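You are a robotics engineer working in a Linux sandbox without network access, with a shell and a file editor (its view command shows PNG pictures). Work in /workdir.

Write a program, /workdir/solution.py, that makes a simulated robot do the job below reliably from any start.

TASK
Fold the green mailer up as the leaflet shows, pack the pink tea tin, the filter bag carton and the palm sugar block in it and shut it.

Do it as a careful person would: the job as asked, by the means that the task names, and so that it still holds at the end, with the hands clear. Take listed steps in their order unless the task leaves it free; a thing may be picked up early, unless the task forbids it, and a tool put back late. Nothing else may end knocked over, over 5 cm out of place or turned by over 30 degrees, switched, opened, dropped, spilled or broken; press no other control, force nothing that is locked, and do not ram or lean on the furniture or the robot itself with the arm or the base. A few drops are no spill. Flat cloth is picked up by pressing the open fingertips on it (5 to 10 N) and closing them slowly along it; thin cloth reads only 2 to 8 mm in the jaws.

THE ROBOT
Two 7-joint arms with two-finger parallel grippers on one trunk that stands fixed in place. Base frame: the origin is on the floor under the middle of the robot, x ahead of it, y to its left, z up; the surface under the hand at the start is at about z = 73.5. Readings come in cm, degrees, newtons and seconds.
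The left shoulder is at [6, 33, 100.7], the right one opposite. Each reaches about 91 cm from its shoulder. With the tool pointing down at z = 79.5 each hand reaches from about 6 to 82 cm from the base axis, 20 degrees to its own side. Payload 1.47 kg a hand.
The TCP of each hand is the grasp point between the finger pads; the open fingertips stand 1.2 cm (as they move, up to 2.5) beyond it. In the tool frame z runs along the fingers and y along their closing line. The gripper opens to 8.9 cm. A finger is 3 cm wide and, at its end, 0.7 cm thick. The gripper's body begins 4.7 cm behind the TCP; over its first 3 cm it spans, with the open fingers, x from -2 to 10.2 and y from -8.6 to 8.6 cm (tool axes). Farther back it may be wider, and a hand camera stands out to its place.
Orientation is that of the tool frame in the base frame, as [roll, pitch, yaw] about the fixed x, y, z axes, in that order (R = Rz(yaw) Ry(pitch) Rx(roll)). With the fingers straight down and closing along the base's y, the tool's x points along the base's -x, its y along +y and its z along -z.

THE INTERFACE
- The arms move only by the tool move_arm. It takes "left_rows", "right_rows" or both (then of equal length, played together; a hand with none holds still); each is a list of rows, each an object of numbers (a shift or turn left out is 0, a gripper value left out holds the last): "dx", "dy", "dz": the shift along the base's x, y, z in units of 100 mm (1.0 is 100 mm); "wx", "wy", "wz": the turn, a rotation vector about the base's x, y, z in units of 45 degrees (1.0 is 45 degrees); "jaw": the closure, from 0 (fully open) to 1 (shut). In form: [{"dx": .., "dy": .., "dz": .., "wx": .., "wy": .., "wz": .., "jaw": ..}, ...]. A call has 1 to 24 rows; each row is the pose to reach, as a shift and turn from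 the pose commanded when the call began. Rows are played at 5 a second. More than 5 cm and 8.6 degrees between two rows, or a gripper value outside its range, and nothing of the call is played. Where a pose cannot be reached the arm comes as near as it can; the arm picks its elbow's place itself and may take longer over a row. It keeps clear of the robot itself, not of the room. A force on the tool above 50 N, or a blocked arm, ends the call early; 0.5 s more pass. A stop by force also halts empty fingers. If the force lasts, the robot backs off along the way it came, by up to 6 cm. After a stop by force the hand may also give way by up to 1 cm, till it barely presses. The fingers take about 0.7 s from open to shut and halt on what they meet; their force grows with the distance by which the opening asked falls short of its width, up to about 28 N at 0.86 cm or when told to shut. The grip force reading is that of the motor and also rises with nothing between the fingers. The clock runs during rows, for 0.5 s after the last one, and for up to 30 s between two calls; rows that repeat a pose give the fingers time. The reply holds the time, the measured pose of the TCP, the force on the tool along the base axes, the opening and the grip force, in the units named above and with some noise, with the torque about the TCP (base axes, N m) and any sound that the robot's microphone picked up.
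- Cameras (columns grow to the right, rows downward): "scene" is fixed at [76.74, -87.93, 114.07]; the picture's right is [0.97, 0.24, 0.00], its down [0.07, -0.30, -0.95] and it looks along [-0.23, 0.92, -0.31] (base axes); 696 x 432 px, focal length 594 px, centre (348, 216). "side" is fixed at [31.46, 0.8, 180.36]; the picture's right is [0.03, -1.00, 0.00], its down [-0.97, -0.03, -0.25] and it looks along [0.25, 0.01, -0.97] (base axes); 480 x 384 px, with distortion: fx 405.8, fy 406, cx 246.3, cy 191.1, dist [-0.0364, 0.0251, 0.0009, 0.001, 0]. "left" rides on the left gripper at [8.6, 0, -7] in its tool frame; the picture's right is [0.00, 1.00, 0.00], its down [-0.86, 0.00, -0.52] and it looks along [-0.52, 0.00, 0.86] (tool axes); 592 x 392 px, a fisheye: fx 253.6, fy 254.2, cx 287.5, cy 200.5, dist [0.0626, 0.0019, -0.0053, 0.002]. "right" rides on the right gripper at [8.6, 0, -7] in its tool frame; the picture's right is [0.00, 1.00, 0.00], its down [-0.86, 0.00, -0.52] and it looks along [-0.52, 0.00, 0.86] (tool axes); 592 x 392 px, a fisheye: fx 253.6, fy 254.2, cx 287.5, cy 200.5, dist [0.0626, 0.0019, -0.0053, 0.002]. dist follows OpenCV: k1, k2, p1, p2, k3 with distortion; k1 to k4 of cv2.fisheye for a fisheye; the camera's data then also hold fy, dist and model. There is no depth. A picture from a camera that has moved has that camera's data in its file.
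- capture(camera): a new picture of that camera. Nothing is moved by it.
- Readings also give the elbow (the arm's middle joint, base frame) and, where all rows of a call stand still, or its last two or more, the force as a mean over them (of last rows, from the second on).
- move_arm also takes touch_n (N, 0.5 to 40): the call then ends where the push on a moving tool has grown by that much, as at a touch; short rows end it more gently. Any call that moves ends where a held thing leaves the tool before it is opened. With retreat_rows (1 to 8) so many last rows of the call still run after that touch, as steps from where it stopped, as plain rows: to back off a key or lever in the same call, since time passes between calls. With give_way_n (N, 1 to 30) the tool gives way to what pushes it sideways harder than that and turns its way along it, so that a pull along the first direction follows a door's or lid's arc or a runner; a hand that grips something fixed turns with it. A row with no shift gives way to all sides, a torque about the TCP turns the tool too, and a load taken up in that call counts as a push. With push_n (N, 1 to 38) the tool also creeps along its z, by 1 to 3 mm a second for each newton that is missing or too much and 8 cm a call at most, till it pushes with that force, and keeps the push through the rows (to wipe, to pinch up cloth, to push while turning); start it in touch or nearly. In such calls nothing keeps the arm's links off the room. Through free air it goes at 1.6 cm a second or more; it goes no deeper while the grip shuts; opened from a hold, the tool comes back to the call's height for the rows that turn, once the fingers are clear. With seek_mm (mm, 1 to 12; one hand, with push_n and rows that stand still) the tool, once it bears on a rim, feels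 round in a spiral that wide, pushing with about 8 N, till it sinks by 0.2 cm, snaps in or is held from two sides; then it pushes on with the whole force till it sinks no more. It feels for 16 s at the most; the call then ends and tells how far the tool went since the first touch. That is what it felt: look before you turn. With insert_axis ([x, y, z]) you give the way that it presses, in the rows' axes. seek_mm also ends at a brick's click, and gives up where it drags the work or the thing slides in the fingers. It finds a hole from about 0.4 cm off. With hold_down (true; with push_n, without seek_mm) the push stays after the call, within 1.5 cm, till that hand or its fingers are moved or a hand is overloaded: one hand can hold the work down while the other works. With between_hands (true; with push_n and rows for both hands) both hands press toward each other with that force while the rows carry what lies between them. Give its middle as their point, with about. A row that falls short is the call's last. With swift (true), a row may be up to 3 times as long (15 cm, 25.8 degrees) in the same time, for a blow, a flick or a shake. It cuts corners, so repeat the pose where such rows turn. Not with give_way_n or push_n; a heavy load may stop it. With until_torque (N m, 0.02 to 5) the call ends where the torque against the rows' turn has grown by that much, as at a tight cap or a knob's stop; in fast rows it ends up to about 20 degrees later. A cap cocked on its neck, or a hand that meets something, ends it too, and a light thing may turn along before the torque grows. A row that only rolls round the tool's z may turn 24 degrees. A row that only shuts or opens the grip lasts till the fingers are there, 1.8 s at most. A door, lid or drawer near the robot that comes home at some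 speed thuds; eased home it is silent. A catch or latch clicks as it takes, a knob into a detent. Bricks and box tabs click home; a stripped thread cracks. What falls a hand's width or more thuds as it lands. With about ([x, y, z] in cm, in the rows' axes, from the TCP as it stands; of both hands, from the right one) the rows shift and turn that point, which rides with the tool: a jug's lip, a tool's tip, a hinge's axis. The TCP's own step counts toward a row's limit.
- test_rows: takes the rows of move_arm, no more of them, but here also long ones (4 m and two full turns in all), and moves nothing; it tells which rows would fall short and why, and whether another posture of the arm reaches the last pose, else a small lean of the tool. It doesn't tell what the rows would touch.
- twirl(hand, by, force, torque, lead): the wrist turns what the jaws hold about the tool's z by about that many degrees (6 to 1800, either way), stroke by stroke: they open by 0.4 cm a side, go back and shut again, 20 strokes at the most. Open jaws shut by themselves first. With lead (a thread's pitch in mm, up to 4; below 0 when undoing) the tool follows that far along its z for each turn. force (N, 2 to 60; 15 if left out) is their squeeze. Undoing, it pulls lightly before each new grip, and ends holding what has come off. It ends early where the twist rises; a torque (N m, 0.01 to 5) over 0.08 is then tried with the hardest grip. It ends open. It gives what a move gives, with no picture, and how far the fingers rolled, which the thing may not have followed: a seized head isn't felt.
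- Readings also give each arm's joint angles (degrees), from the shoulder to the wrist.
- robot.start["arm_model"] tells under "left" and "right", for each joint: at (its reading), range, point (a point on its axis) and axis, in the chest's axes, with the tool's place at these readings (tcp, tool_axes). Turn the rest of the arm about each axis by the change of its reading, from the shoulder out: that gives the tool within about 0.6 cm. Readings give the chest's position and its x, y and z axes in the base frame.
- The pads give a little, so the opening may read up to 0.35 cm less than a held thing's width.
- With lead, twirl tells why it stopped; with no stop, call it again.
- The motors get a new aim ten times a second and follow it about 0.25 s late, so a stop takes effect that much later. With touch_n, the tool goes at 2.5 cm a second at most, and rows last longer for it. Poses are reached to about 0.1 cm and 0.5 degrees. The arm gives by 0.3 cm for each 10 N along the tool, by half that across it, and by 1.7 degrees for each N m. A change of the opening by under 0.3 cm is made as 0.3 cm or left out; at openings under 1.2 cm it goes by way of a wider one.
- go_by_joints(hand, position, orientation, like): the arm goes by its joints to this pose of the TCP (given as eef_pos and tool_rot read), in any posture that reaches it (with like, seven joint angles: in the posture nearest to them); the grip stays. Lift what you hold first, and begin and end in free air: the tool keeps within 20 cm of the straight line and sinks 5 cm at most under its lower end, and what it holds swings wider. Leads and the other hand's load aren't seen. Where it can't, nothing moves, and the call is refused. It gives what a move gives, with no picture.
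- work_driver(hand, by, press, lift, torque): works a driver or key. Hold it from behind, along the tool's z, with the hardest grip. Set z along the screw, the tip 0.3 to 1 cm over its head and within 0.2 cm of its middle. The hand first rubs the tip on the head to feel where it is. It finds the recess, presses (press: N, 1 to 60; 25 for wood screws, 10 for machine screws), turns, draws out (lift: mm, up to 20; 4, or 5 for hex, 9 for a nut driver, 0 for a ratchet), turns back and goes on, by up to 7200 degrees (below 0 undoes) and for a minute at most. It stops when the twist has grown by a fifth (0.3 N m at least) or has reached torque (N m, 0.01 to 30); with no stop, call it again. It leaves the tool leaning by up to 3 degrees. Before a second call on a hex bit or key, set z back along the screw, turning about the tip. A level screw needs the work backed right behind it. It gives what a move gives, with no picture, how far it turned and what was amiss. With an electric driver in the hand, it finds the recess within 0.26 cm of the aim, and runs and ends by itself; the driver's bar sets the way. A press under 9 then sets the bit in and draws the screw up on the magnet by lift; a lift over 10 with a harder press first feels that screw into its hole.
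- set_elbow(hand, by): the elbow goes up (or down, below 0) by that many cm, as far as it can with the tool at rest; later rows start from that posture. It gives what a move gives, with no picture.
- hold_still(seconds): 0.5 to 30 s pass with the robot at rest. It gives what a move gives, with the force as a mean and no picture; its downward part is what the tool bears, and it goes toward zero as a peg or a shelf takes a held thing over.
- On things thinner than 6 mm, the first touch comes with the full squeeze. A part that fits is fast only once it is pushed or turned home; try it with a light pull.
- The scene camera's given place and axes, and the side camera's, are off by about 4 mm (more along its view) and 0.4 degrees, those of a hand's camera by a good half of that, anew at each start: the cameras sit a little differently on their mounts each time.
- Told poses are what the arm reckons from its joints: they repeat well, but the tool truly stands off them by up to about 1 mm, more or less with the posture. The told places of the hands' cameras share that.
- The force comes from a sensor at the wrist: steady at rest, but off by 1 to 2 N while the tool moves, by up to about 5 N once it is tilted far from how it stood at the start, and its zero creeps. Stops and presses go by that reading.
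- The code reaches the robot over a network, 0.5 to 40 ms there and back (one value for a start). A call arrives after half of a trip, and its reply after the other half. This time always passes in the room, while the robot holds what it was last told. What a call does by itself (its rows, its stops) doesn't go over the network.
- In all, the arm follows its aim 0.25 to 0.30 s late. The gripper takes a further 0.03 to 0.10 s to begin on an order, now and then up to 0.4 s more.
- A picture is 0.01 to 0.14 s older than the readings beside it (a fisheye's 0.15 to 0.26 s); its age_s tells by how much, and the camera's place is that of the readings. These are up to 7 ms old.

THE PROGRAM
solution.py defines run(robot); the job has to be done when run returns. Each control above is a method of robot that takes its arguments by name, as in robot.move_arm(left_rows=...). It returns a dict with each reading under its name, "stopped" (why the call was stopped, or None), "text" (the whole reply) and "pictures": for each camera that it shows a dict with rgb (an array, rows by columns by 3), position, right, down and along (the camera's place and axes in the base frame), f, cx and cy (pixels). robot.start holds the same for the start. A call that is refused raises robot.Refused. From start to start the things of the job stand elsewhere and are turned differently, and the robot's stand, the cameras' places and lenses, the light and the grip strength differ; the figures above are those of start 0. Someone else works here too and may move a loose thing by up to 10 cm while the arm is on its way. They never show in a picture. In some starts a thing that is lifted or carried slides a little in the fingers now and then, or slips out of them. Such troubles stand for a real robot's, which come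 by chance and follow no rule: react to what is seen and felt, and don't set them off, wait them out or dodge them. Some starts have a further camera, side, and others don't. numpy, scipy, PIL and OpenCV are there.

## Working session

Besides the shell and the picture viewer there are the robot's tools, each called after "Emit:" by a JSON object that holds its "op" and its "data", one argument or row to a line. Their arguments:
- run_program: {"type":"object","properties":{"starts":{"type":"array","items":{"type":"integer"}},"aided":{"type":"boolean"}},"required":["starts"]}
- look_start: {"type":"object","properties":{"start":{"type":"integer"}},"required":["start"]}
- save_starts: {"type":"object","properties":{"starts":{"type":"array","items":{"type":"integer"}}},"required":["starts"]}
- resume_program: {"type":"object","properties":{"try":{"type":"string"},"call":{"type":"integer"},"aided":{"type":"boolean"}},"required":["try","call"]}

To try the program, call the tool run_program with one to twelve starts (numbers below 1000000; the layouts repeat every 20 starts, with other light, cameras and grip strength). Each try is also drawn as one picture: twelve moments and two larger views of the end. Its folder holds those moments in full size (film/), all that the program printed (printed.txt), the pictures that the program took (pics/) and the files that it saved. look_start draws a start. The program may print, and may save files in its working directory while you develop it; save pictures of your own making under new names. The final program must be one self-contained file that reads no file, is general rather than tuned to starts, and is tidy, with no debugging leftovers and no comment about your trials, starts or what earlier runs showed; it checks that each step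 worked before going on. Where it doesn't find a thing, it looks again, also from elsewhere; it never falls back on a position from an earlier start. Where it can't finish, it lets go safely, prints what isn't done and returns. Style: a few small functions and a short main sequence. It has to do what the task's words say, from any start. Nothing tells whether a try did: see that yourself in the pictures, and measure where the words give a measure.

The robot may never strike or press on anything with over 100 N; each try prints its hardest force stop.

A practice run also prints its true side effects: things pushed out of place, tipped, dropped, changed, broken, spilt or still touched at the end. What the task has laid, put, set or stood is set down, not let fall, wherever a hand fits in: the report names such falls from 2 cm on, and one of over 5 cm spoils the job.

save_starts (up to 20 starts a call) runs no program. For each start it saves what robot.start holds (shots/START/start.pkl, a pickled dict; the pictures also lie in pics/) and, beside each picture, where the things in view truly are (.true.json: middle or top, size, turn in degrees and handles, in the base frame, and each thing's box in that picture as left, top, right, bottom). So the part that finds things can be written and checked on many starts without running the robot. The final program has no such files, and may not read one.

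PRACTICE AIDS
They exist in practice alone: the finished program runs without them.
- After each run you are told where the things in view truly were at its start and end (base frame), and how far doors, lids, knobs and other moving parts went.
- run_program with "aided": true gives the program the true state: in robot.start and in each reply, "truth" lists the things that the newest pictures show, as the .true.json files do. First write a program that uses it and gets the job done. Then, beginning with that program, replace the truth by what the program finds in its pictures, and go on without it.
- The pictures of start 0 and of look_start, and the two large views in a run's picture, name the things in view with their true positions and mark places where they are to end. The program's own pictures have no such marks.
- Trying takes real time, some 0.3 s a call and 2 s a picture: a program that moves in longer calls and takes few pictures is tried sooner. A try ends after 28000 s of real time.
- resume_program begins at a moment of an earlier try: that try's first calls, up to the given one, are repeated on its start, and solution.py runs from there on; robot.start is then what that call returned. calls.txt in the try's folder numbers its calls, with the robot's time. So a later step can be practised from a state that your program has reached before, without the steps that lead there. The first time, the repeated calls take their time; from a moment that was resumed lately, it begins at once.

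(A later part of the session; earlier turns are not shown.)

```bash
cd /workdir; ls; wc -l src/*.py; cat src/a_geom.py src/b_see.py
```

```text
__pycache__
dev
dump.py
parts.py
pics
runs
shots
solution.py
src
start0
  102 src/a_geom.py
  172 src/b_see.py
  253 src/c_arms.py
  110 src/d_cage.py
  229 src/e_walls.py
  107 src/f_pack.py
   72 src/g_lid.py
   36 src/h_main.py
 1081 total
"""Folds a die-cut mailer, packs three goods in it and shuts it, with two arms and their hand cameras.

Lengths are in cm and angles in degrees. A frame is [x, y, yaw, z]. The mailer's frame lies under the middle of its
base, with u along the front wall and v toward the lid. A hand's pose is [u, v, z, heading, lean_u, lean_v, gap]:
the point between the fingertips, the side its camera is on, where the wrist leans to, and the opening of the jaws.
"""
import contextlib
import re

import cv2
import numpy as np
from scipy.spatial.transform import Rotation

HANDS = ('left', 'right')
TABLE = 73.5
OPEN = 8.9
CARD = 0.3
GOODS = {
    'palm sugar block': dict(size=(6, 4, 1.8), white=(5.1, 3.3, 0), pink=0, across=1, off=0, lean=0, slot=(-3.0, 0.3), home=(-5.6, 0.3)),
    'pink tea tin': dict(size=(7.5, 5, 2), white=(6.4, 4.2, 0), pink=0.5, across=0, off=1.5, lean=12, slot=(1.3, 3.0), home=(1.3, 3.0)),
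    'filter bag carton': dict(size=(7, 4.8, 1.8), white=(7, 4.8, 1.8), pink=0, across=0, off=0, lean=0, slot=(1.3, -2.3), home=(1.3, -2.3))}


# ---------------------------------------------------------------- geometry

def sin(angle):
    return np.sin(np.radians(angle))


def cos(angle):
    return np.cos(np.radians(angle))


def wrap(angle):
    return (angle + 180) % 360 - 180


def bearing(vector):
    return np.degrees(np.arctan2(vector[1], vector[0]))


def turned(points, angle):
    return np.asarray(points, float)[..., :2] @ [[cos(angle), sin(angle)], [-sin(angle), cos(angle)]]


def placed(points, frame):
    """Points of a frame, in the robot's base frame."""
    return np.c_[turned(points, frame[2]) + frame[:2], points[:, 2] + frame[3]]


def dense(corners, spacing=0.8):
    """Evenly spread points along a closed outline."""
    corners = np.array(corners, float)
    return np.vstack([np.linspace(a, b, int(np.linalg.norm(b - a) / spacing) + 1, endpoint=False)
                      for a, b in zip(corners, np.roll(corners, -1, 0))])


def outward(outline):
    """The outward normals of a closed outline, as long as the spacing of its points."""
    normal = turned(np.roll(outline, -1, 0) - np.roll(outline, 1, 0), 90) / 2
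    return normal * np.sign((normal * outline).sum())


def die_cut():
    """The panels of the flat mailer, parents first: name -> (parent, point on its crease, way out, outline, its normals)."""
    def both(half):
        return half + [(-u, v) for u, v in half[::-1]]
    panels = {
        'base': (None, (0, 0), 0, both([(9.3, -5.9), (9.3, 5.9)])),
        'front': ('base', (0, -5.9), -90, both([(0.6, -11.3), (1.3, -12.2), (9, -12.2), (9, -5.9)])),
        'back': ('base', (0, 5.9), 90, both([(9, 5.9), (9, 12.2)])),
        'lid': ('back', (0, 12.2), 90, both([(8.2, 12.2), (8.2, 23.67)])),
        'tuck': ('lid', (0, 23.67), 90, both([(7.7, 23.67), (7.7, 27.5), (7.1, 28.7), (6, 29.3)]))}
    ear = [(9, 6.1), (13.9, 6.1), (14.3, 6.6), (14.3, 10.4), (12, 11.75), (9, 12)]
    wing = [(8.2, 12.4), (9.5, 12.7), (11, 13.7), (12.5, 15.4), (13.6, 17.3), (13.6, 21), (8.2, 22.85)]
    for side, hand in zip((-1, 1), HANDS):
        for name, parent, outline in (
                ('front ear', 'front', [(u, -v) for u, v in ear]), ('back ear', 'back', ear), ('wing', 'lid', wing),
                ('outer', 'base', [(9.3, -5.9), (15.63, -5.9), (15.63, 5.9), (9.3, 5.9)]),
                ('top', f'{hand} outer', [(15.63, -5.5), (16.3, -5.5), (16.3, 5.5), (15.63, 5.5)]),
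                ('inner', f'{hand} top', [(16.3, -5.5), (22.4, -5.2), (22.4, 5.2), (16.3, 5.5)])):
            panels[f'{hand} {name}'] = (parent, (side * outline[0][0], 0), 90 - 90 * side, np.array(outline) * [side, 1])
    return {name: (*panel[:3], dense(panel[3]), outward(dense(panel[3]))) for name, panel in panels.items()}


PANELS = die_cut()


def mailer(state, eye):
    """The outline of each panel as the eye sees it, for a state that holds the frame and the folds."""
    frame = state['frame']
    faces, poses = [], {None: (Rotation.from_euler('z', frame[2], degrees=True).as_matrix(), np.r_[frame[:2], frame[3] + CARD / 2])}
    for name, (parent, crease, out, outline, rim) in PANELS.items():
        axes, origin = poses[parent]
        fold = cv2.Rodrigues(np.array([sin(out), -cos(out), 0]) * np.radians(state.get(name, 0)))[0]
        axes, origin = poses[name] = axes @ fold, origin + axes @ (np.eye(3) - fold)[:, :2] @ crease
        sight = (eye - origin) @ axes
        edge_shown = np.tanh(((sight[:2] - outline) * rim).sum(1))
        faces.append(origin + np.c_[outline, -edge_shown * np.tanh(sight[2]) * CARD / 2] @ axes.T)
    return faces


# ---------------------------------------------------------------- seeing

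def table_colour(picture):
    """The colour in which a camera shows the grey table."""
    rgb = cv2.GaussianBlur(picture['rgb'].astype(np.float32), (0, 0), 0.8) + 4
    tint = np.log(rgb[..., 1:2] / rgb[..., ::2])
    dull = (np.abs(tint - 0.05).max(-1) < 0.2) & (rgb[..., 1] > 50)
    return np.median(rgb[dull & (np.abs(tint - np.median(tint[dull], 0)).max(-1) < 0.06)], 0)


class View:
    """A hand camera's picture, as maps of how well each pixel fits a colour."""

    def __init__(self, hand, picture, table, fingers):
        self.hand = hand
        self.eye = np.array(picture['position'], float)
        self.axes = np.array([picture['right'], picture['down'], picture['along']], float)
        self.focal, self.centre = np.array([picture['f'], picture['fy']]), np.array([picture['cx'], picture['cy']])
        self.lens = np.r_[picture['dist'][::-1], 1]
        red, green, blue = np.moveaxis((cv2.GaussianBlur(picture['rgb'].astype(np.float32), (0, 0), 0.8) + 4) / table, -1, 0)
        over_red, over_blue = np.log(green / red), np.log(green / blue)
        rows, columns = (np.indices(red.shape) - self.centre[::-1, None, None]) / self.focal[0]
        hidden = (rows > 0.6) | (np.hypot(rows, columns) > 1.12)
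        hidden |= filled([cv2.convexHull(self.pixels(finger, np.zeros(6)).astype(np.float32)) for finger in fingers], red.shape) > 0
        self.green = np.where(hidden, np.nan, np.minimum(over_red / 0.37, over_blue / 0.24).clip(0, 1))
        cut_edge = cv2.morphologyEx((over_blue / 0.24).clip(0, 1) * (green > 0.15), cv2.MORPH_TOPHAT, np.ones((11, 11)))
        self.card = np.maximum(self.green, np.minimum(cut_edge, cv2.dilate(np.nan_to_num(self.green), np.ones((11, 11)))))
        self.card = np.where(hidden, np.nan, cv2.morphologyEx(np.nan_to_num(self.card), cv2.MORPH_CLOSE, np.ones((3, 3))))
        self.cover = np.nan_to_num(self.green - 0.45)
        tint = np.maximum(np.maximum(over_blue, 0) + np.maximum(-over_red, 0), over_red - 0.2)
        self.white = np.where(hidden, np.nan, (0.5 * np.log(np.minimum(green, blue)) - 2 * tint).clip(-2, 1))
        self.pink = np.minimum(-over_red / 0.6, -over_blue / 0.25).clip(0, 1)
        self.wood = np.minimum(-over_red / 0.2, (over_blue + 0.3 * over_red) / 0.15).clip(0, 1)
        self.grey = np.minimum((green - 0.2) / 0.3, (0.25 - np.hypot(over_red, over_blue)) / 0.2).clip(0, 1)

    def pixels(self, points, mount):
        """Where points appear; mount is the shift and turn by which the camera sits off its told place."""
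        ray = (points - self.eye) @ self.axes.T - mount[:3]
        ray = ray + np.cross(np.radians(mount[3:]), ray)
        aside = np.hypot(ray[..., 0], ray[..., 1]) + 1e-9
        angle = np.minimum(np.arctan2(aside, ray[..., 2]), 1.5)
        return self.centre + self.focal * ray[..., :2] * (angle * np.polyval(self.lens, angle ** 2) / aside)[..., None]


def sample(image, pixels, outside=0.0):
    return cv2.remap(image, pixels.astype(np.float32), None, cv2.INTER_LINEAR, borderValue=outside)


def filled(outlines, shape, fine=1):
    """The share of each pixel that lies within any of the outlines."""
    mask = np.zeros(np.multiply(shape, fine), np.uint8)
    for outline in outlines:
        cv2.fillPoly(mask, [np.round(((outline + 0.5) * fine - 0.5) * 16).astype(np.int32)], 255, shift=4)
    return cv2.resize(mask, shape[::-1], interpolation=cv2.INTER_AREA) / np.float32(255)


def plan_grid(centre, reach, cell, z):
    steps = np.arange(-reach, reach + cell / 2, cell)
    return np.dstack([*np.meshgrid(centre[0] + steps, centre[1] + steps), np.full((len(steps),) * 2, z)])


def rough_frame(views, state, reach, yaws):
    """The frame within reach of the given one in which the mailer covers the most green."""
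    frame, cell, half, found = state['frame'], 0.5, 50, []
    plans = [sample(view.cover, view.pixels(plan_grid(frame, half + reach, cell, frame[3]), state[view.hand]))
             for view in views]
    for yaw in frame[2] + np.array(yaws):
        score = 0
        for view, plan in zip(views, plans):
            shadows = [view.eye[:2] + (face - view.eye)[:, :2] * (view.eye[2] - frame[3]) / np.maximum(view.eye[2] - face[:, 2:], 1)
                       for face in mailer({**state, 'frame': [*frame[:2], yaw, frame[3]]}, view.eye)]
            score = score + cv2.matchTemplate(plan, filled([(s - frame[:2] + half) / cell for s in shadows], (201, 201)), cv2.TM_CCORR)
        _, best, _, at = cv2.minMaxLoc(score)
        found.append((best, *(frame[:2] + np.array(at) * cell - reach), yaw, frame[3]))
    return np.array(max(found)[1:])


def coverage(views, state):
    """How well the mailer's silhouette covers the green and spares the rest."""
    return sum((view.cover * filled([view.pixels(face, state[view.hand]) for face in mailer(state, view.eye)], view.cover.shape)).sum()
               for view in views)


def outline_edges(image, outlines, reach):
    """For the visible points of the silhouette: their index, outward normal, weight, and how far out the colour ends (or nan)."""
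    pixels, normal = np.vstack(outlines), np.vstack([outward(outline) for outline in outlines])
    spacing = np.linalg.norm(normal, axis=1) + 1e-9
    normal = normal / spacing[:, None]
    across = sample(filled(outlines, image.shape, 4) + 0 * image, pixels[:, None] + normal[:, None] * np.arange(-2.5, 3)[:, None], np.nan)
    drawn = across.sum(1) - 3
    index = np.flatnonzero((across[:, 0] - across[:, -1] > 0.9) & (drawn < 1))
    steps = np.arange(-reach - 2, reach + 2.1, 0.25)
    profile = sample(image, pixels[:, None] + normal[:, None] * steps[:, None], np.nan)[index]
    drop = np.nan_to_num(np.minimum(profile[:, :-16], profile[:, 4:-12]) - np.maximum(profile[:, 12:-4], profile[:, 16:]))
    slope = np.nan_to_num(profile[:, 5:-11] - profile[:, 11:-5]) * (drop > 0.25) * (1 - 0.3 * np.abs(steps[8:-8]) / reach)
    offset = np.where(slope.max(1) > 0.15, steps[8:-8][slope.argmax(1)] - drawn[index], np.nan)
    return index, normal[index], np.minimum(spacing[index] / 5, 1), offset


def fit(views, colour, shape, state, spread, reaches=(14, 10, 7, 5, 3, 3, 3)):
    """Refines those entries of the state (frame, folds, camera mounts) whose spread is given, so that the shape meets the edges of the colour.

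    Returns the new state and the share of the silhouette at which an edge is seen.
    """
    cuts = np.cumsum([np.size(s) for s in spread.values()])

    def changed(x):
        return {**state, **{key: state.get(key, 0) + (part * s).reshape(np.shape(s))
                            for (key, s), part in zip(spread.items(), np.split(x, cuts))}}

    def outlines(view, now):
        faces = shape(now, view.eye)
        return np.split(view.pixels(np.vstack(faces), now[view.hand]), np.cumsum([len(f) for f in faces])[:-1])

    x, unit = np.zeros(cuts[-1]), np.eye(cuts[-1])
    for reach in reaches:
        matrix, pull, hits, total = unit.copy(), -x, 0, 5
        for view in views:
            drawn = outlines(view, changed(x))
            index, normal, weight, offset = outline_edges(getattr(view, colour), drawn, reach)
            slopes = np.array([((np.vstack(outlines(view, changed(x + 0.01 * e))) - np.vstack(drawn))[index] * normal).sum(1) / 0.01 for e in unit])
            weighted = slopes * np.nan_to_num(0.3 * weight / (1 + (3 * offset / reach) ** 2))
            matrix, pull = matrix + weighted @ slopes.T, pull + weighted @ np.nan_to_num(offset)
            hits, total = hits + weight @ (np.abs(offset) < 2.5), total + weight.sum()
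        x = x + np.linalg.solve(matrix, pull)
    return changed(x), hits / total


def blobs(mask, grid, least):
    """The patches of at least that area in a plan, as (area, corners of the convex hull), largest first."""
    contours, _ = cv2.findContours(mask.astype(np.uint8), cv2.RETR_LIST, cv2.CHAIN_APPROX_SIMPLE)
    hulls = [grid[hull[:, 0, 1], hull[:, 0, 0], :2].astype(np.float32) for hull in map(cv2.convexHull, contours)]
    return sorted([(cv2.contourArea(hull), hull) for hull in hulls if cv2.contourArea(hull) >= least], key=lambda blob: -blob[0])


def map_table(views, state):
    """The x of the table's near edge, the x at which the leaflet begins, the y at which the board ends and the board's middle."""
    frame = state['frame']
    grid = plan_grid((60, 5), 55, 0.5, frame[3])
    x, y = grid[..., 0], grid[..., 1]
    plans = {name: np.max([cv2.blur(np.nan_to_num(sample(getattr(view, name), view.pixels(grid, state[view.hand]))), (3, 3)) for view in views], 0) > 0.6
             for name in ('grey', 'green', 'wood')}
    bare = ((plans['grey'] | plans['green'] | plans['wood'])[np.abs(y[:, 0] - 10) < 35].mean(0) < 0.6) & (x[0] < frame[0])
    near = x[0, bare].max(initial=15)
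    blank = filled([(face[:, :2] - grid[0, 0, :2]) / 0.5 for face in mailer(state, views[0].eye)], x.shape)
    pictures = blobs(plans['green'] & (cv2.dilate(blank, np.ones((9, 9))) == 0) & (x > frame[0]) & (y > -15), grid, 8)
    boards = blobs(plans['wood'] & (x > near) & (np.abs(y) < 45), grid, 80)
    if boards:
        return dict(near=near, far=min([hull[:, 0].min() - 3 for _, hull in pictures], default=110),
                    board=boards[0][1][:, 1].max(), middle=cv2.minAreaRect(boards[0][1])[0])


def find_good(view, state, good, around, reach):
    """The frame of a good that lies within reach of a frame, found by its white label or body, or None."""
    half, height, cell, found = np.array(good['white'][:2]) / 2, good['size'][2], 0.2, []
    pixels = view.pixels(plan_grid(around, reach + 5, cell, around[3] + height), state[view.hand])
    white, pink = np.nan_to_num(sample(view.white, pixels)), sample(view.pink, pixels)
    for yaw in range(0, 180, 6):
        outside = (np.abs(turned(plan_grid((0, 0), 5, cell, 0), -yaw)) - half).max(-1)
        inside, rim = (np.float32(zone / zone.sum()) for zone in (outside < 0, np.abs(outside - 0.25) < 0.25))
        mean, square = (cv2.matchTemplate(image, (inside + rim) / 2, cv2.TM_CCORR) for image in (white, white ** 2))
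        score = cv2.matchTemplate(white, (inside - rim) / 2, cv2.TM_CCORR) / np.sqrt(square - mean ** 2 + 0.01)
        _, best, _, at = cv2.minMaxLoc(score - np.abs(cv2.matchTemplate(pink, rim, cv2.TM_CCORR).clip(0, 0.5) - good['pink']))
        found.append((best, *(around[:2] + np.array(at) * cell - reach), yaw, around[3]))
    outline = dense([half * corner for corner in ((1, 1), (-1, 1), (-1, -1), (1, -1))], 0.3)
    faces = [np.c_[outline, np.full(len(outline), z)] for z in {height, height - good['white'][2]}]
    now, share = fit([view], 'white', lambda now, eye: [placed(face, now['frame']) for face in faces],
                     {**state, 'frame': np.array(max(found)[1:])}, {'frame': np.array([1, 1, 10, 0.3])}, reaches=(6, 4, 3, 3))
    find_good.last = max(found)[0], share
    return now['frame'] if max(found)[0] + share > 1.35 else None
```

```bash
cd /workdir; cat src/c_arms.py src/d_cage.py
```

```text
# ---------------------------------------------------------------- moving

class Trouble(Exception):
    """A step cannot go on as planned."""


def closure(gap):
    """The jaw value for an opening, from the gripper's linkage."""
    jaws = np.linspace(1, 0, 51)
    return float(np.interp(gap, 1.8 + 7.093 * np.cos(0.85 * jaws) - 8.408 * np.sin(0.85 * jaws), jaws)) if gap > 0 else 1.0


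def tip_reach(gap):
    """How far the fingertips stand beyond the TCP."""
    angle = 0.85 * closure(gap)
    return 1.2 + 3.5465 * np.sin(angle) + 4.2039 * (np.cos(angle) - 1)


def leaning(lean):
    return Rotation.from_rotvec([-lean[1], lean[0], 0], degrees=True)


def tcp_of(pose):
    turn = leaning(pose[4:6]) * Rotation.from_euler('xz', [180, pose[3]], degrees=True)
    return pose[:3] - turn.apply([0, 0, tip_reach(pose[6])]), turn


def pose_of(tcp, turn, gap):
    up = -turn.apply([0, 0, 1])
    lean = turned([np.degrees(np.arccos(min(up[2], 1))), 0], bearing(up))
    return np.r_[tcp - up * tip_reach(gap), bearing((leaning(lean).inv() * turn).apply([1, 0, 0])), lean, gap]


def to_base(pose, frame):
    return np.r_[turned(pose[:2], frame[2]) + frame[:2], pose[2] + frame[3], pose[3] + frame[2], turned(pose[4:6], frame[2]), pose[6]]


def to_frame(pose, frame):
    return np.r_[turned(pose[:2] - frame[:2], -frame[2]), pose[2] - frame[3], pose[3] - frame[2], turned(pose[4:6], -frame[2]), pose[6]]


def but(pose, **changes):
    """The pose with entries set (z=..) or shifted (dz=..)."""
    pose, names = np.array(pose, float), ['u', 'v', 'z', 'heading', 'lean_u', 'lean_v', 'gap']
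    for name, value in changes.items():
        if name in names:
            pose[names.index(name)] = value
        else:
            pose[names.index(name[1:])] += value
    return pose


def swung(pose, turn, about):
    """The pose turned about a point by a rotation vector."""
    tcp, axes = tcp_of(np.array(pose, float))
    swing = Rotation.from_rotvec(turn, degrees=True)
    return pose_of(swing.apply(tcp - about) + about, swing * axes, pose[6])


def sided(hand, pose):
    """A pose written for the mailer's right side, on that hand's own side."""
    pose = np.array(pose, float)
    return pose if hand == 'right' else pose * [-1, 1, 1, -1, -1, 1, 1] + [0, 0, 0, 180, 0, 0, 0]


def other(hand):
    return HANDS[hand == 'left']


class Arms:
    """Moves the hands through poses that are given in the current frame."""

    def __init__(self, robot, frame):
        self.robot, self.frame, self.reply, self.heard = robot, frame, robot.start, ''
        self.shoulder = {hand: np.array(robot.start['chest position'][:2]) + [6, y] for hand, y in zip(HANDS, (33, -33))}
        self.gap = {hand: self.reply[hand + '_opening'] for hand in HANDS}
        self.aims, self.gripped, self.greys = {}, {}, {}
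        self.sync(*HANDS)

    def call(self, name, **arguments):
        try:
            self.reply = {**self.reply, 'stopped': None, **getattr(self.robot, name)(**arguments)}
        except self.robot.Refused as refusal:
            raise Trouble(f'the robot refused a call: {refusal}')
        self.heard += self.reply['text']
        return self.reply

    def sync(self, *hands):
        """Takes the measured poses as those that further moves start from."""
        for hand in hands:
            self.aims[hand] = self.measured(hand)

    def measured(self, hand):
        turn = Rotation.from_euler('xyz', self.reply[hand + '_tool_rot'], degrees=True)
        pose = pose_of(np.array(self.reply[hand + '_eef_pos']), turn, self.gap[hand])
        roll = self.reply[hand + '_joint angles'][6] * (1 if hand == 'left' else -1)
        near = bearing(pose[:2] - self.shoulder[hand]) + roll
        return but(pose, heading=near + wrap(pose[3] - near))

    def at(self, hand):
        return to_frame(self.measured(hand), self.frame)

    def aim(self, hand):
        return to_frame(self.aims[hand], self.frame)

    def within(self, frame, pose):
        """A pose of another frame, in the current one."""
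        return to_frame(to_base(pose, frame), self.frame)

    def force(self, hand):
        force = self.reply[hand + '_force']
        return np.r_[turned(force, -self.frame[2]), force[2]]

    def waypoints(self, hand, path):
        """The path in the base frame, turning the way round in which the wrist stays within its range."""
        points = [self.aims[hand]]
        for pose in path:
            pose = to_base(np.array(pose, float), self.frame)
            near = points[-1][3] if abs(wrap(pose[3] - points[-1][3])) < 25 else bearing(pose[:2] - self.shoulder[hand])
            points.append(but(pose, heading=near + wrap(pose[3] - near)))
        return points

    def rows(self, hand, poses):
        start, start_turn = tcp_of(self.aims[hand])
        rows = []
        for pose in poses:
            tcp, turn = tcp_of(pose)
            values = np.r_[(tcp - start) / 10, (turn * start_turn.inv()).as_rotvec(degrees=True) / 45]
            rows.append(dict(zip(('dx', 'dy', 'dz', 'wx', 'wy', 'wz'), values.tolist())))
            if pose[6] != self.gripped.get(hand):
                rows[-1]['jaw'], self.gripped[hand] = closure(pose[6]), None
        self.aims[hand], self.gap[hand] = poses[-1], poses[-1][6]
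        return rows

    def move(self, paths, step=4.0, turn=8.0, **options):
        """Plays a path for each given hand, in step. Returns False if a touch ends it; other stops are trouble."""
        points = {hand: self.waypoints(hand, path) for hand, path in paths.items()}
        poses = {hand: [] for hand in paths}
        for i in range(1, max(map(len, points.values()))):
            legs = {hand: (p[min(i, len(p)) - 1], p[min(i, len(p) - 1)]) for hand, p in points.items()}
            count = max(max(np.linalg.norm((b - a)[:3]) / step, np.linalg.norm((b - a)[3:6]) / turn, abs(b - a)[6] / 2.3, 1) for a, b in legs.values())
            for hand, (a, b) in legs.items():
                poses[hand].extend(np.linspace(a, b, int(np.ceil(count - 1e-6)) + 1)[1:])
        for first in range(0, len(poses[hand]), 24):
            reply = self.call('move_arm', **{hand + '_rows': self.rows(hand, poses[hand][first:first + 24]) for hand in paths}, **options)
            stop = reply['stopped'] or ''.join(re.findall('out of reach.*', reply['text']))
            if stop:
                row = first + int((re.findall(r'row (\d+)', stop) + [1])[0]) - 1
                self.gap.update({hand: poses[hand][row][6] for hand in paths})
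            if stop or 'push_n' in options:
                self.sync(*paths)
            if 'left the tool' in stop:
                return self.move({hand: [to_frame(pose, self.frame) for pose in poses[hand][row:]] for hand in paths}, step, turn, **options)
            if reply['stopped'] and 'touch_n' in options:
                return False
            if stop:
                raise Trouble(f'a move fell short: {stop}')
        return True

    def go(self, hand, *path, **options):
        return self.move({hand: path}, **options)

    def wait(self, seconds):
        self.call('hold_still', seconds=seconds)

    def grip(self, hand):
        """Shuts the jaws with the arm at rest; returns the width of what they hold."""
        self.call('move_arm', **{hand + '_rows': [{'jaw': 1}] * 2})
        self.gap[hand] = self.gripped[hand] = self.reply[hand + '_opening']
        self.aims[hand] = but(pose_of(*tcp_of(self.aims[hand]), self.gap[hand]), heading=self.aims[hand][3])
        return self.gap[hand]

    def reachable(self, hand, pose):
        """The upright pose in the base frame, drawn toward the shoulder as far as the arm's length asks."""
        pose = to_base(np.array(pose, float), self.frame)
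        out = pose[:2] - self.shoulder[hand]
        longest = np.sqrt(70 ** 2 - (pose[2] - self.frame[3]) ** 2) + 0.4 * max(-pose[4:6] @ out / np.linalg.norm(out), 0)
        return np.r_[self.shoulder[hand] + out * min(1, longest / np.linalg.norm(out)), pose[2:]]

    def rise(self, *hands, z=28):
        """Lifts the hands, at first straight up."""
        self.sync(*hands)
        paths = {hand: [to_frame(self.reachable(hand, but(self.at(hand), z=height)), self.frame) for height in (max(self.at(hand)[2], 8), z)]
                 for hand in hands if self.at(hand)[2] < z - 1}
        if paths:
            self.move(paths)

    def enter(self, hand, u, v, heading, z=28):
        """Brings the raised hand upright over a place, with the arm in its plain elbow-up posture."""
        pose = self.reachable(hand, [u, v, z, heading, 0, 0, self.gap[hand]])
        tcp, turn = tcp_of(pose)
        sign, out = -1 if hand == 'left' else 1, bearing(pose[:2] - self.shoulder[hand])
        self.call('go_by_joints', hand=hand, position=tcp.tolist(), orientation=turn.as_euler('xyz', degrees=True).tolist(),
                  like=[sign * out, 0, 0, 110, 0, 75, float(-sign * wrap(pose[3] - out))])
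        self.sync(hand)

    def hold(self, hand, pose, force):
        """Presses down at a pose and keeps the press while the other hand works."""
        self.go(hand, but(pose, dz=3), but(pose, dz=0.5))
        self.go(hand, *[self.aim(hand)] * 3, push_n=force, hold_down=True, insert_axis=[0, 0, -1])

    def unhold(self, hand):
        self.sync(hand)
        self.go(hand, but(self.at(hand), dz=2), step=1)

    def view(self, hand):
        picture = self.call('capture', camera=hand)['pictures'][hand]
        if hand not in self.greys:
            self.greys[hand] = table_colour(picture)
        (tcp, turn), gap = tcp_of(self.measured(hand)), self.reply[hand + '_opening']
        finger = np.array([(x, gap / 2 + y, tip_reach(gap) + z) for x in (-1.8, 1.8) for y, z in ((-0.2, 0.2), (0.9, 0.2), (-0.7, -6), (4.5, -6))])
        return View(hand, picture, self.greys[hand], [tcp + turn.apply(finger * [1, side, 1]) for side in (-1, 1)])


class Job(Arms):
    """The arms, with what is known of the cameras, the table and the mailer."""

    def __init__(self, robot):
        super().__init__(robot, np.array([50, 15, 0, TABLE]))
        self.mounts = {hand: np.zeros(6) for hand in HANDS}
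        self.play = {hand: np.full(6, 0.25) for hand in HANDS}
        self.folds, self.latched, self.seen, self.room, self.views, self.taken_from = {}, {}, {}, {}, [], None

    def state(self, **changes):
        return {**self.mounts, **self.folds, **self.latched, 'frame': self.frame, **changes}

    def locate(self, *hands, unsure=(), anywhere=False, held=False):
        """Finds the mailer in new pictures and measures its folds; returns how far it was from where it was thought to be."""
        self.views = views = [self.view(hand) for hand in hands]
        spread = {'frame': np.array([0.2, 0.2, 1, 0] if held else [1, 1, 3, 0]), **self.play,
                  **{name: 5 if 'ear' in name else 2 for name in self.folds if name not in self.latched}}
        seen, share = fit(views, 'card', mailer, self.state(), spread)
        if not held:
            rough = rough_frame(views, self.state(), *((36, range(0, 360, 8)) if anywhere else (12, range(-30, 31, 6))))
            rival, rival_share = fit(views, 'card', mailer, self.state(frame=rough), spread)
            if coverage(views, rival) > coverage(views, seen) + 0.02 * abs(coverage(views, seen)):
                seen, share = rival, rival_share
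        for name in unsure:
            self.folds[name] = max(range(0, 94, 3), key=lambda angle: coverage(views, {**seen, name: angle}))
            seen, share = fit(views, 'card', mailer, self.state(frame=seen['frame']), {**spread, name: 6})
        self.share = share
        if share < 0.5:
            raise Trouble('the mailer is not seen')
        shift = seen['frame'] - self.frame
        self.frame, self.seen = np.r_[seen['frame'][:2], wrap(seen['frame'][2]), seen['frame'][3]], seen
        return np.linalg.norm(shift[:2]) + abs(wrap(shift[2])) / 4

    def confirm(self, *hands):
        """A last look before touching."""
        if self.locate(*hands) > 2:
            raise Trouble('the mailer has been moved')


# ---------------------------------------------------------------- lining up the flat blank

FLAT = np.c_[np.vstack([panel[3] for panel in PANELS.values()]), np.zeros(sum(len(panel[3]) for panel in PANELS.values()))]
MIDDLE = np.array([0, 6.5])
CAGES = [np.array(pair) * [side, 1] for side in (-1, 1) for pair in ([(14.3, 5.9), (-14.3, -5.9)], [(8.2, 22.85), (-14.3, -5.9)])]


def clear_spot(room, middle, yaw, z):
    """The frame of the flat blank with its middle as near the given point as the board and the leaflet allow."""
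    spread = turned(FLAT[:, :2] - MIDDLE, yaw)
    x = min(max(middle[0], 19 - spread[:, 0].min()), room['far'] - 1.5 - spread[:, 0].max())
    y = max(middle[1], room['board'] + 2 - spread[:, 1].min())
    return np.r_[[x, y] - turned(MIDDLE, yaw), yaw, z]


def can_cage(arms, corners, frame):
    """Whether the left and the right hand reach these corners without crossing."""
    tips = turned(corners + np.sign(corners) * 1.2, frame[2]) + frame[:2]
    lines = [np.linspace(arms.shoulder[hand], tip, 12) for hand, tip in zip(HANDS, tips)]
    return all(24 < np.linalg.norm(line[-1] - line[0]) < 69 for line in lines) and np.linalg.norm(lines[0][:, None] - lines[1], axis=2).min() > 18


def plan_stroke(arms, room, goal):
    """The corners for the two hands and the frames to push the blank through that bring it nearest to the goal."""
    frame, plans = arms.frame, []
    start, end = (f[:2] + turned(MIDDLE, f[2]) for f in (frame, goal))
    turn = wrap(goal[2] - frame[2])
    shares = np.linspace(0, 1, int(abs(turn) / 4 + np.linalg.norm(end - start) / 2) + 2)
    for nearer in (0, 3, 6):
        spots = [clear_spot(room, start + (end - start) * k - [nearer * sin(180 * k), 0], frame[2] + turn * k, frame[3]) for k in shares]
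        way = [spot for spot in [frame, np.r_[frame[0], spots[0][1:]], *spots] if abs(spot[2] - frame[2]) < 100]
        for corners in CAGES + [pair[::-1] for pair in CAGES]:
            frames = way[:([can_cage(arms, corners, spot) for spot in way] + [False]).index(False)]
            if len(frames) > 3:
                overhang = max(room['near'] + 1 - (turned(corners, f[2])[:, 0].min() + f[0]) for f in frames)
                left_over = abs(wrap(goal[2] - frames[-1][2])) + 2 * np.linalg.norm(goal[:2] - frames[-1][:2])
                plans.append((left_over + max(overhang, 0) + nearer / 10, corners, frames))
    if not plans:
        raise Trouble('the hands cannot reach two corners of the blank')
    return min(plans, key=lambda plan: plan[0])[1:]


def overview(job, shift=0):
    """Parks the hands high on their own sides of the table, with the cameras looking inward, and finds the mailer."""
    job.rise(*HANDS)
    for hand, y, heading in zip(HANDS, (34, -20), (90, -90)):
        pose = to_frame(np.array([50 + shift, y + shift, 0, heading, 0, 0, 0]), job.frame)
        job.enter(hand, *pose[[0, 1, 3]], z=38)
    job.locate(*HANDS, anywhere=True)


def survey(job):
    """Finds the blank, the table's edge, the leaflet and the board."""
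    if not job.views:
        overview(job)
    job.room = map_table(job.views, job.state())
    if not job.room:
        raise Trouble('the order board is not seen')


def push_blank(job, corners, frames):
    """Sets a closed gripper into each of two opposite inner corners of the blank and steers it through the frames."""
    snug, loose, midway = {}, {}, frames[len(frames) // 2]
    for hand, corner, aside in zip(HANDS, corners, (55, -55)):
        heading = 90 * round((bearing(turned(corner, midway[2]) + midway[:2] - job.shoulder[hand]) + aside - midway[2]) / 90)
        tip = corner + np.sign(corner) * ((1.75, 0.85) if heading % 180 == 0 else (0.85, 1.75))
        snug[hand], loose[hand] = (np.r_[tip + np.sign(corner) * room, 0.1, heading, 0, 0, 0] for room in (0, 0.8))
        job.enter(hand, *loose[hand][[0, 1, 3]], z=22)
    job.move({hand: [but(loose[hand], z=10), but(loose[hand], z=3)] for hand in HANDS})
    job.confirm(*HANDS)
    job.move({hand: [but(loose[hand], z=1), loose[hand], loose[hand], snug[hand]] for hand in HANDS}, step=1)
    job.move({hand: [job.within(frame, snug[hand]) for frame in frames[1:]] for hand in HANDS}, step=1.5)
    job.frame = frames[-1]
    job.move({hand: [snug[hand], but((snug[hand] + loose[hand]) / 2, z=1), but(loose[hand], z=3)] for hand in HANDS}, step=1)


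def is_at(job, goal):
    return abs(job.frame[0] - goal[0]) < 1.6 and abs(job.frame[1] - goal[1]) < 2.5 and abs(wrap(job.frame[2] - goal[2])) < 6


def wall_place(job):
    """Where the front and back walls are raised: lid to the left, the near flap on the table."""
    return np.array([max(min(52, job.room['far'] - 25), job.room['near'] + 21), max(job.room['board'] + 18, 10), 0, job.frame[3]])


def line_up(job):
    for _ in range(6):
        if is_at(job, wall_place(job)):
            return
        push_blank(job, *plan_stroke(job, job.room, wall_place(job)))
        overview(job)
    raise Trouble('the blank does not line up')


def calibrate(job):
    """Learns how each camera sits on its hand, from views of the flat blank with the hands turned three ways."""
    line_up(job)
    job.enter('left', -3, 22, 90)
    job.enter('right', -3, -14, -90)
    views, poses = [], {hand: job.aim(hand) for hand in HANDS}
    for turn in (-100, -50, 0, 40):
        job.move({hand: [but(poses[hand], dheading=turn * sign, z=22, gap=OPEN)] * 2 for hand, sign in zip(HANDS, (1, -1))})
        views += [job.view(hand) for hand in HANDS]
    seen, share = fit(views, 'card', mailer, job.state(), {'frame': np.array([1, 1, 3, 0]), **job.play})
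    job.share = share
    if share < 0.7:
        raise Trouble('the views of the blank do not agree')
    job.frame, job.mounts, job.play = seen['frame'], {hand: seen[hand] for hand in HANDS}, {}
```

```bash
cd /workdir; cat src/e_walls.py
```

```text
# ---------------------------------------------------------------- front and back wall

def stand_by(job, left, right, unsure=()):
    """Raises both hands, brings them over the given places (u, v, heading) and looks at the mailer."""
    job.rise(*HANDS)
    for hand, place in zip(HANDS, (left, right)):
        job.enter(hand, *place)
    job.locate(*HANDS, unsure=unsure)


def presser(u, v, heading):
    """Open fingers on flat card, leaning away so that the other hand has room."""
    return np.r_[u, v, CARD + 1.55 * sin(25), heading, turned([25, 0], heading), OPEN]


def under(crease, heading, angle, radius, lean):
    """The closed fingers bearing from outside on a wall that stands at an angle."""
    out = turned([1, 0], heading)
    return np.r_[crease + out * (radius * cos(angle) + 0.15 * sin(angle) + 1.55 * cos(lean)),
                 0.15 + radius * sin(angle) - 0.15 * cos(angle) - 1.55 * sin(lean), heading, out * lean, 0]


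def lean_on_edge(job, hand, point, heading, force, gap=0):
    """Feels the table beside an edge of the flat card, then presses the fingers' side against the edge."""
    out = turned([1, 0], heading)
    pose = np.r_[point + out * 2.5, 4, heading, 0, 0, gap]
    job.go(hand, pose, but(pose, z=0.6))
    job.go(hand, but(pose, z=-0.6), step=0.2, touch_n=2)
    floor = job.at(hand)[2]
    job.go(hand, *[but(pose, z=floor + 0.12)] * 2)
    if job.go(hand, np.r_[point + out * 0.5, floor + 0.12, pose[3:]], step=0.15, touch_n=2):
        raise Trouble('the edge of the card is not felt')
    pose = np.r_[job.at(hand)[:2] + out * 0.1, floor - 0.03, pose[3:]]
    job.go(hand, pose)
    missing = force
    for _ in range(5):
        pose[:2] -= out * missing / 13
        job.go(hand, pose, pose, pose, step=0.4)
        missing = force - job.force(hand)[:2] @ out
        if missing < 0.07 * force:
            break
    return pose


def check_fold(job, name, least, *hands):
    job.locate(*hands, unsure=[name])
    if job.seen[name] < least:
        raise Trouble(f'the {name} panel does not stay up')


def raise_front(job):
    """Lifts the front wall's edge by friction, gets under it and bends it well past upright, as it springs back."""
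    if job.folds.get('front', 0) < 20:
        line_up(job)
    stand_by(job, (-2.5, 14, 90), (-2.5, -16, -90), unsure=['front'])
    job.move({'left': [[-2.5, 6, 12, 90, 0, 25, OPEN]], 'right': [[-2.5, -17, 14, -90, 0, 0, 0]]})
    job.hold('left', presser(-2.5, 2.7, 90), 28)
    job.confirm('right')
    if job.seen['front'] < 20:
        pose, angles = lean_on_edge(job, 'right', np.array([-2.5, -12.2]), -90, 15.5), np.arange(4, 69, 4)
        ease = np.interp(angles, [20, 45, 70], [0, 0.2, 0.5])
        job.go('right', *[but(pose, dv=6.3 * (1 - cos(a)) - e, dz=6.3 * sin(a) + 0.05 - 0.7 * e) for a, e in zip(angles, ease)])
        job.go('right', but(job.aim('right'), dv=-1.2, dz=0.7), but(job.aim('right'), dv=-6), step=1)
        job.folds['front'] = 33
        check_fold(job, 'front', 18, *HANDS)
    arc = [under(np.array([-2.5, -5.9]), -90, a, np.interp(a, [90, 130], [4.3, 5.2]), 25)
           for a in (*np.linspace(25, 140, 11), 146, 152, 157, 135, 120, 105, 97, 90, 83, 70)]
    job.go('right', but(arc[0], dv=-3.5), *arc[:14])
    job.wait(6)
    job.go('right', *arc[14:], but(arc[-1], dv=-3, dz=6))
    job.unhold('left')
    job.folds.update({'front': 90, 'left front ear': -15, 'right front ear': -15})
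    job.rise(*HANDS)
    check_fold(job, 'front', 80, *HANDS)


def pry_lid(job):
    """Lifts the tuck's edge a little by friction with one finger, then slips the other finger under it as a ramp."""
    pose = but(lean_on_edge(job, 'left', np.array([-3.2, 29.5]), 96, 5, gap=3), dv=-0.3, dz=3.7)
    job.go('left', pose, step=0.6)
    corner = pose[:3] + [*turned([-1.55, 2.1], 96), 0]
    dipped = swung(pose, [0, 20, 0], corner)
    ramp = swung(dipped, [-30, 0, 0], corner)
    job.go('left', dipped, ramp, swung(ramp, -10 * np.array([0, sin(30), cos(30)]), corner), turn=5)


def raise_back(job):
    """Does the same with the back wall, which is lifted by way of the lid."""
    slide(job, wall_place(job))
    stand_by(job, (-5, 28, 96), (-18, -2, 180), unsure=['back'])
    job.move({'left': [[-3.5, 34, 14, 96, 0, 0, 3]], 'right': [but(presser(-17.5, 0, 180), dz=9)]})
    job.confirm(*HANDS)
    job.hold('right', presser(-17.5, 0, 180), 22)
    job.confirm('left')
    job.folds.setdefault('lid', 0)
    crease = np.array([-3, 5.9])
    arc = [under(crease, 90, a, np.interp(a, [10, 50, 90, 105, 118, 130], [22.4, 21, 21, 15, 9, 5.2]), np.interp(a, [60, 100], [35, 25]))
           for a in (5.5, *range(10, 91, 10), 97, 105, 112, 118, 124, 130, 138, 144, 150, 155, 160)]
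    if job.seen['back'] + 0.7 * job.seen.get('lid', 0) < 8:
        pry_lid(job)
    else:
        job.go('left', but(arc[0], dv=4, dz=5), but(arc[0], dv=3.5), arc[0])
    job.go('left', *arc[1:3])
    job.folds.update(back=12, lid=10)
    check_fold(job, 'back', 6, *HANDS)
    job.go('left', *arc[3:])
    job.wait(6)
    arc = [under(crease, 90, a, 5.2, 30) for a in (140, 128, 116, 108, 101, 95, 90, 85, 80)]
    job.go('left', *arc, but(arc[-1], dv=6, dz=6))
    job.unhold('right')
    job.folds.update({'back': 89, 'lid': 0, 'left back ear': -15, 'right back ear': -15})
    job.rise(*HANDS)
    check_fold(job, 'back', 80, *HANDS)


# ---------------------------------------------------------------- side walls

BACK_EAR = [(19, 2, 10, 40, 0), (18, 11, 5, 40, 7), (13.6, 11, 1.7, 40, 7), (13.6, 6.9, 1.7, 40, 7), (13.5, 5, 1.7, 39, 0),
            (12.9, 3.4, 1.8, 37, -8), (10.8, 2.3, 2.3, 36, -17), (8, 2.8, 2.8, 26, -18), (6.4, 3.8, 3, 20, -20), (6.1, 4.3, 3, 18, -22)]
BACK_EAR_OUT = [(6.6, 3.5, 3, 20, -20), (8, 2.6, 3, 22, -18), (9.8, 2.2, 3, 22, -18), (11.5, 2, 3, 22, -16), (12.5, 0, 8, 20, -8)]
FRONT_EAR = [(13.6, -10.8, 8, 8, 0)] + [(u, v, 2.3, 8, 0) for u, v in (
    (13.6, -10.8), (14, -6.5), (13.6, -4), (12.2, -2.4), (9.6, -1.9), (7.8, -2.2), (6.8, -2.9))]
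FRONT_EAR_OUT = [(7.8, -2.2, 2.3, 8, 0), (9.6, -1.9, 2.3, 8, 0), (11.5, -1.9, 2.3, 8, 0), (13, -2, 8, 8, 0)]
ROLL_OVER = [(19.9, 4.8, 25, -15), (18.2, 7, 20, -20), (15.2, 9, 12, -25), (12, 10, 5), (9.8, 9.9, 3), (7.7, 9.6), (6, 8.9), (4.9, 8.3)]
ROLL_ASTRIDE = [(5.5, 8.2, 2.2), (6.5, 8.2, 4.4), (7.4, 8.2, 6.2), (8.05, 8.1, 7.2), (8.05, 7, 7.2)]
ROLL_DOWN = [(8, 6.2, 6.8), (7.45, 5.8, 5.2), (7.5, 4.6, 4.9), (7.5, 3.2, 4.8), (7.5, 1.8, 4.7)]


def grip_front(job, hand, pose):
    """Takes the upright front wall between the jaws."""
    pose = but(pose, gap=4)
    job.go(hand, but(pose, z=12, dv=-1), but(pose, z=9, dv=-1))
    job.confirm(*HANDS)
    job.go(hand, but(pose, z=7.5, dv=-1), but(pose, dv=-0.6), but(pose, gap=0), but(pose, gap=0))
    job.sync(hand)


def let_go(job, hand):
    job.sync(hand)
    pose = but(job.at(hand), gap=3.5)
    job.go(hand, pose, pose, but(pose, z=10))


def steady(job, hand):
    """Holds the mailer by its front wall, leaning out of the other hand's way."""
    grip_front(job, hand, sided(hand, [4, -6, 3.2, 0, 25, 0, 0]))
    job.locate(*HANDS)


def slide(job, goal):
    """Slides the mailer by its front wall: away from the board first, then round, then home."""
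    if is_at(job, goal):
        return
    overview(job)
    job.enter('left', -3, -8, 0)
    grip_front(job, 'left', [-3, -6, 3.2, 0, 0, 0, 0])
    held, start = but(job.at('left'), dz=0.1), job.frame
    aside = np.r_[start[0], max(start[1], goal[1]), goal[2] + wrap(start[2] - goal[2]), start[3]]
    frames = [*np.linspace(aside, np.r_[min(start[0], goal[0]), aside[1], goal[2:]], 12), goal]
    job.go('left', *[job.within(frame, held) for frame in frames], step=2.5)
    job.frame = goal
    let_go(job, 'left')


def side_place(job):
    """Where the sides are rolled: lid away from the robot, the right flap clear of the board."""
    room = job.room
    return np.array([max(min(48, room['far'] - 18), room['near'] + 8), max(room['board'] + 28, 15), -90, job.frame[3]])


def fold_ear(job, hand, way_in, way_out):
    """Sweeps an ear round, well past square, with the closed fingers low, where the wall behind it does not give."""
    way_in, way_out = ([sided(hand, [u, v, z, 0, *lean, 0]) for u, v, z, *lean in way] for way in (way_in, way_out))
    job.go(hand, *way_in[:3])
    job.go(hand, *way_in[3:], step=2.5)
    job.wait(4)
    job.go(hand, *way_out, step=2)


def right_back_wall(job, hand):
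    """Pushes the back wall upright again, from behind the wing, so that its ear lies low enough for the roll."""
    arc = [[12, 5.9 + 14 * cos(a) + 1.7 / sin(a), 14 * sin(a), 90, 45, 0, 0] for a in (62, 70, 78, 84, 89, 93, 93, 91, 88, 85, 81, 77)]
    path = [[19, 0, 12, 90, 45, 0, 0], but(arc[0], du=7), *arc, but(arc[-1], du=7), [21, 0, 12, 45, 30, 0, 0]]
    job.go(hand, *[sided(hand, pose) for pose in path])


def roll_side(job, hand):
    """Gets under the side flap while the other hand tips the box, and rolls it over the ears."""
    def at(u, z, lean_u=0, lean_v=-28, gap=0):
        return sided(hand, [u, 0, z, 90, lean_u, lean_v, gap])
    side, held = 1 if hand == 'right' else -1, job.aim(other(hand))
    u, z = turned([held[0] + 9.3 * side, held[2]], 7.5 * side)
    job.move({hand: [at(25.5, 7, 30, -10), at(25, 1.3, 30, -10)], other(hand): [held, but(held, u=u - 9.3 * side, z=z, dlean_u=-7.5 * side)]})
    job.go(hand, at(21.7, 1.4, 30, -10), step=1.5)
    job.move({hand: [at(21.1, 2.6, 30, -10)], other(hand): [held]}, turn=3)
    job.go(hand, *[at(*point) for point in ROLL_OVER], step=1.5)
    job.go(hand, *[at(u, z, gap=gap) for u, z, gap in ROLL_ASTRIDE], step=0.6)
    if not job.go(hand, *[at(u, z, gap=gap) for u, z, gap in ROLL_DOWN], step=0.7, touch_n=25):
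        raise Trouble('the inner wall does not go down')
    job.heard = ''
    job.go(hand, *[at(min(9.575 - gap / 2, 9), 2, gap=gap) for gap in (4, 3.4, 2.8, 2.3, 1.8, 1.3, 0)], step=0.06)
    job.go(hand, at(8.97, 1.8, gap=3), at(8.97, 1.8, gap=3), but(at(8.97, 9.5, gap=3), v=-1), at(8.6, 9), at(8.6, 7.7))
    job.go(hand, at(8.6, 6.1), at(8.6, 6.1), step=0.2)
    job.go(hand, but(at(9, 10), v=-3))
    job.folds.update({f'{hand} outer': 90, f'{hand} top': 90, f'{hand} inner': 90})
    if 'click' not in job.heard:
        raise Trouble(f'the tabs of the {hand} wall did not click home')


def take_sides(job, hand, place):
    """Brings the working hand over a place on its own side, and has the other one hold the front wall."""
    places = {hand: place, other(hand): (8, -7, 0)}
    stand_by(job, *[sided(h, [*places[h][:2], 0, places[h][2], 0, 0, 0])[[0, 1, 3]] for h in HANDS])
    steady(job, other(hand))


def close_side(job, hand):
    slide(job, side_place(job))
    take_sides(job, hand, (18, -4, 0))
    fold_ear(job, hand, BACK_EAR, BACK_EAR_OUT)
    fold_ear(job, hand, FRONT_EAR, FRONT_EAR_OUT)
    job.folds.update({f'{hand} front ear': 90, f'{hand} back ear': 90})
    if f'{other(hand)} outer' not in job.folds:
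        right_back_wall(job, hand)
    job.locate(*HANDS)
    roll_side(job, hand)
    let_go(job, other(hand))
```

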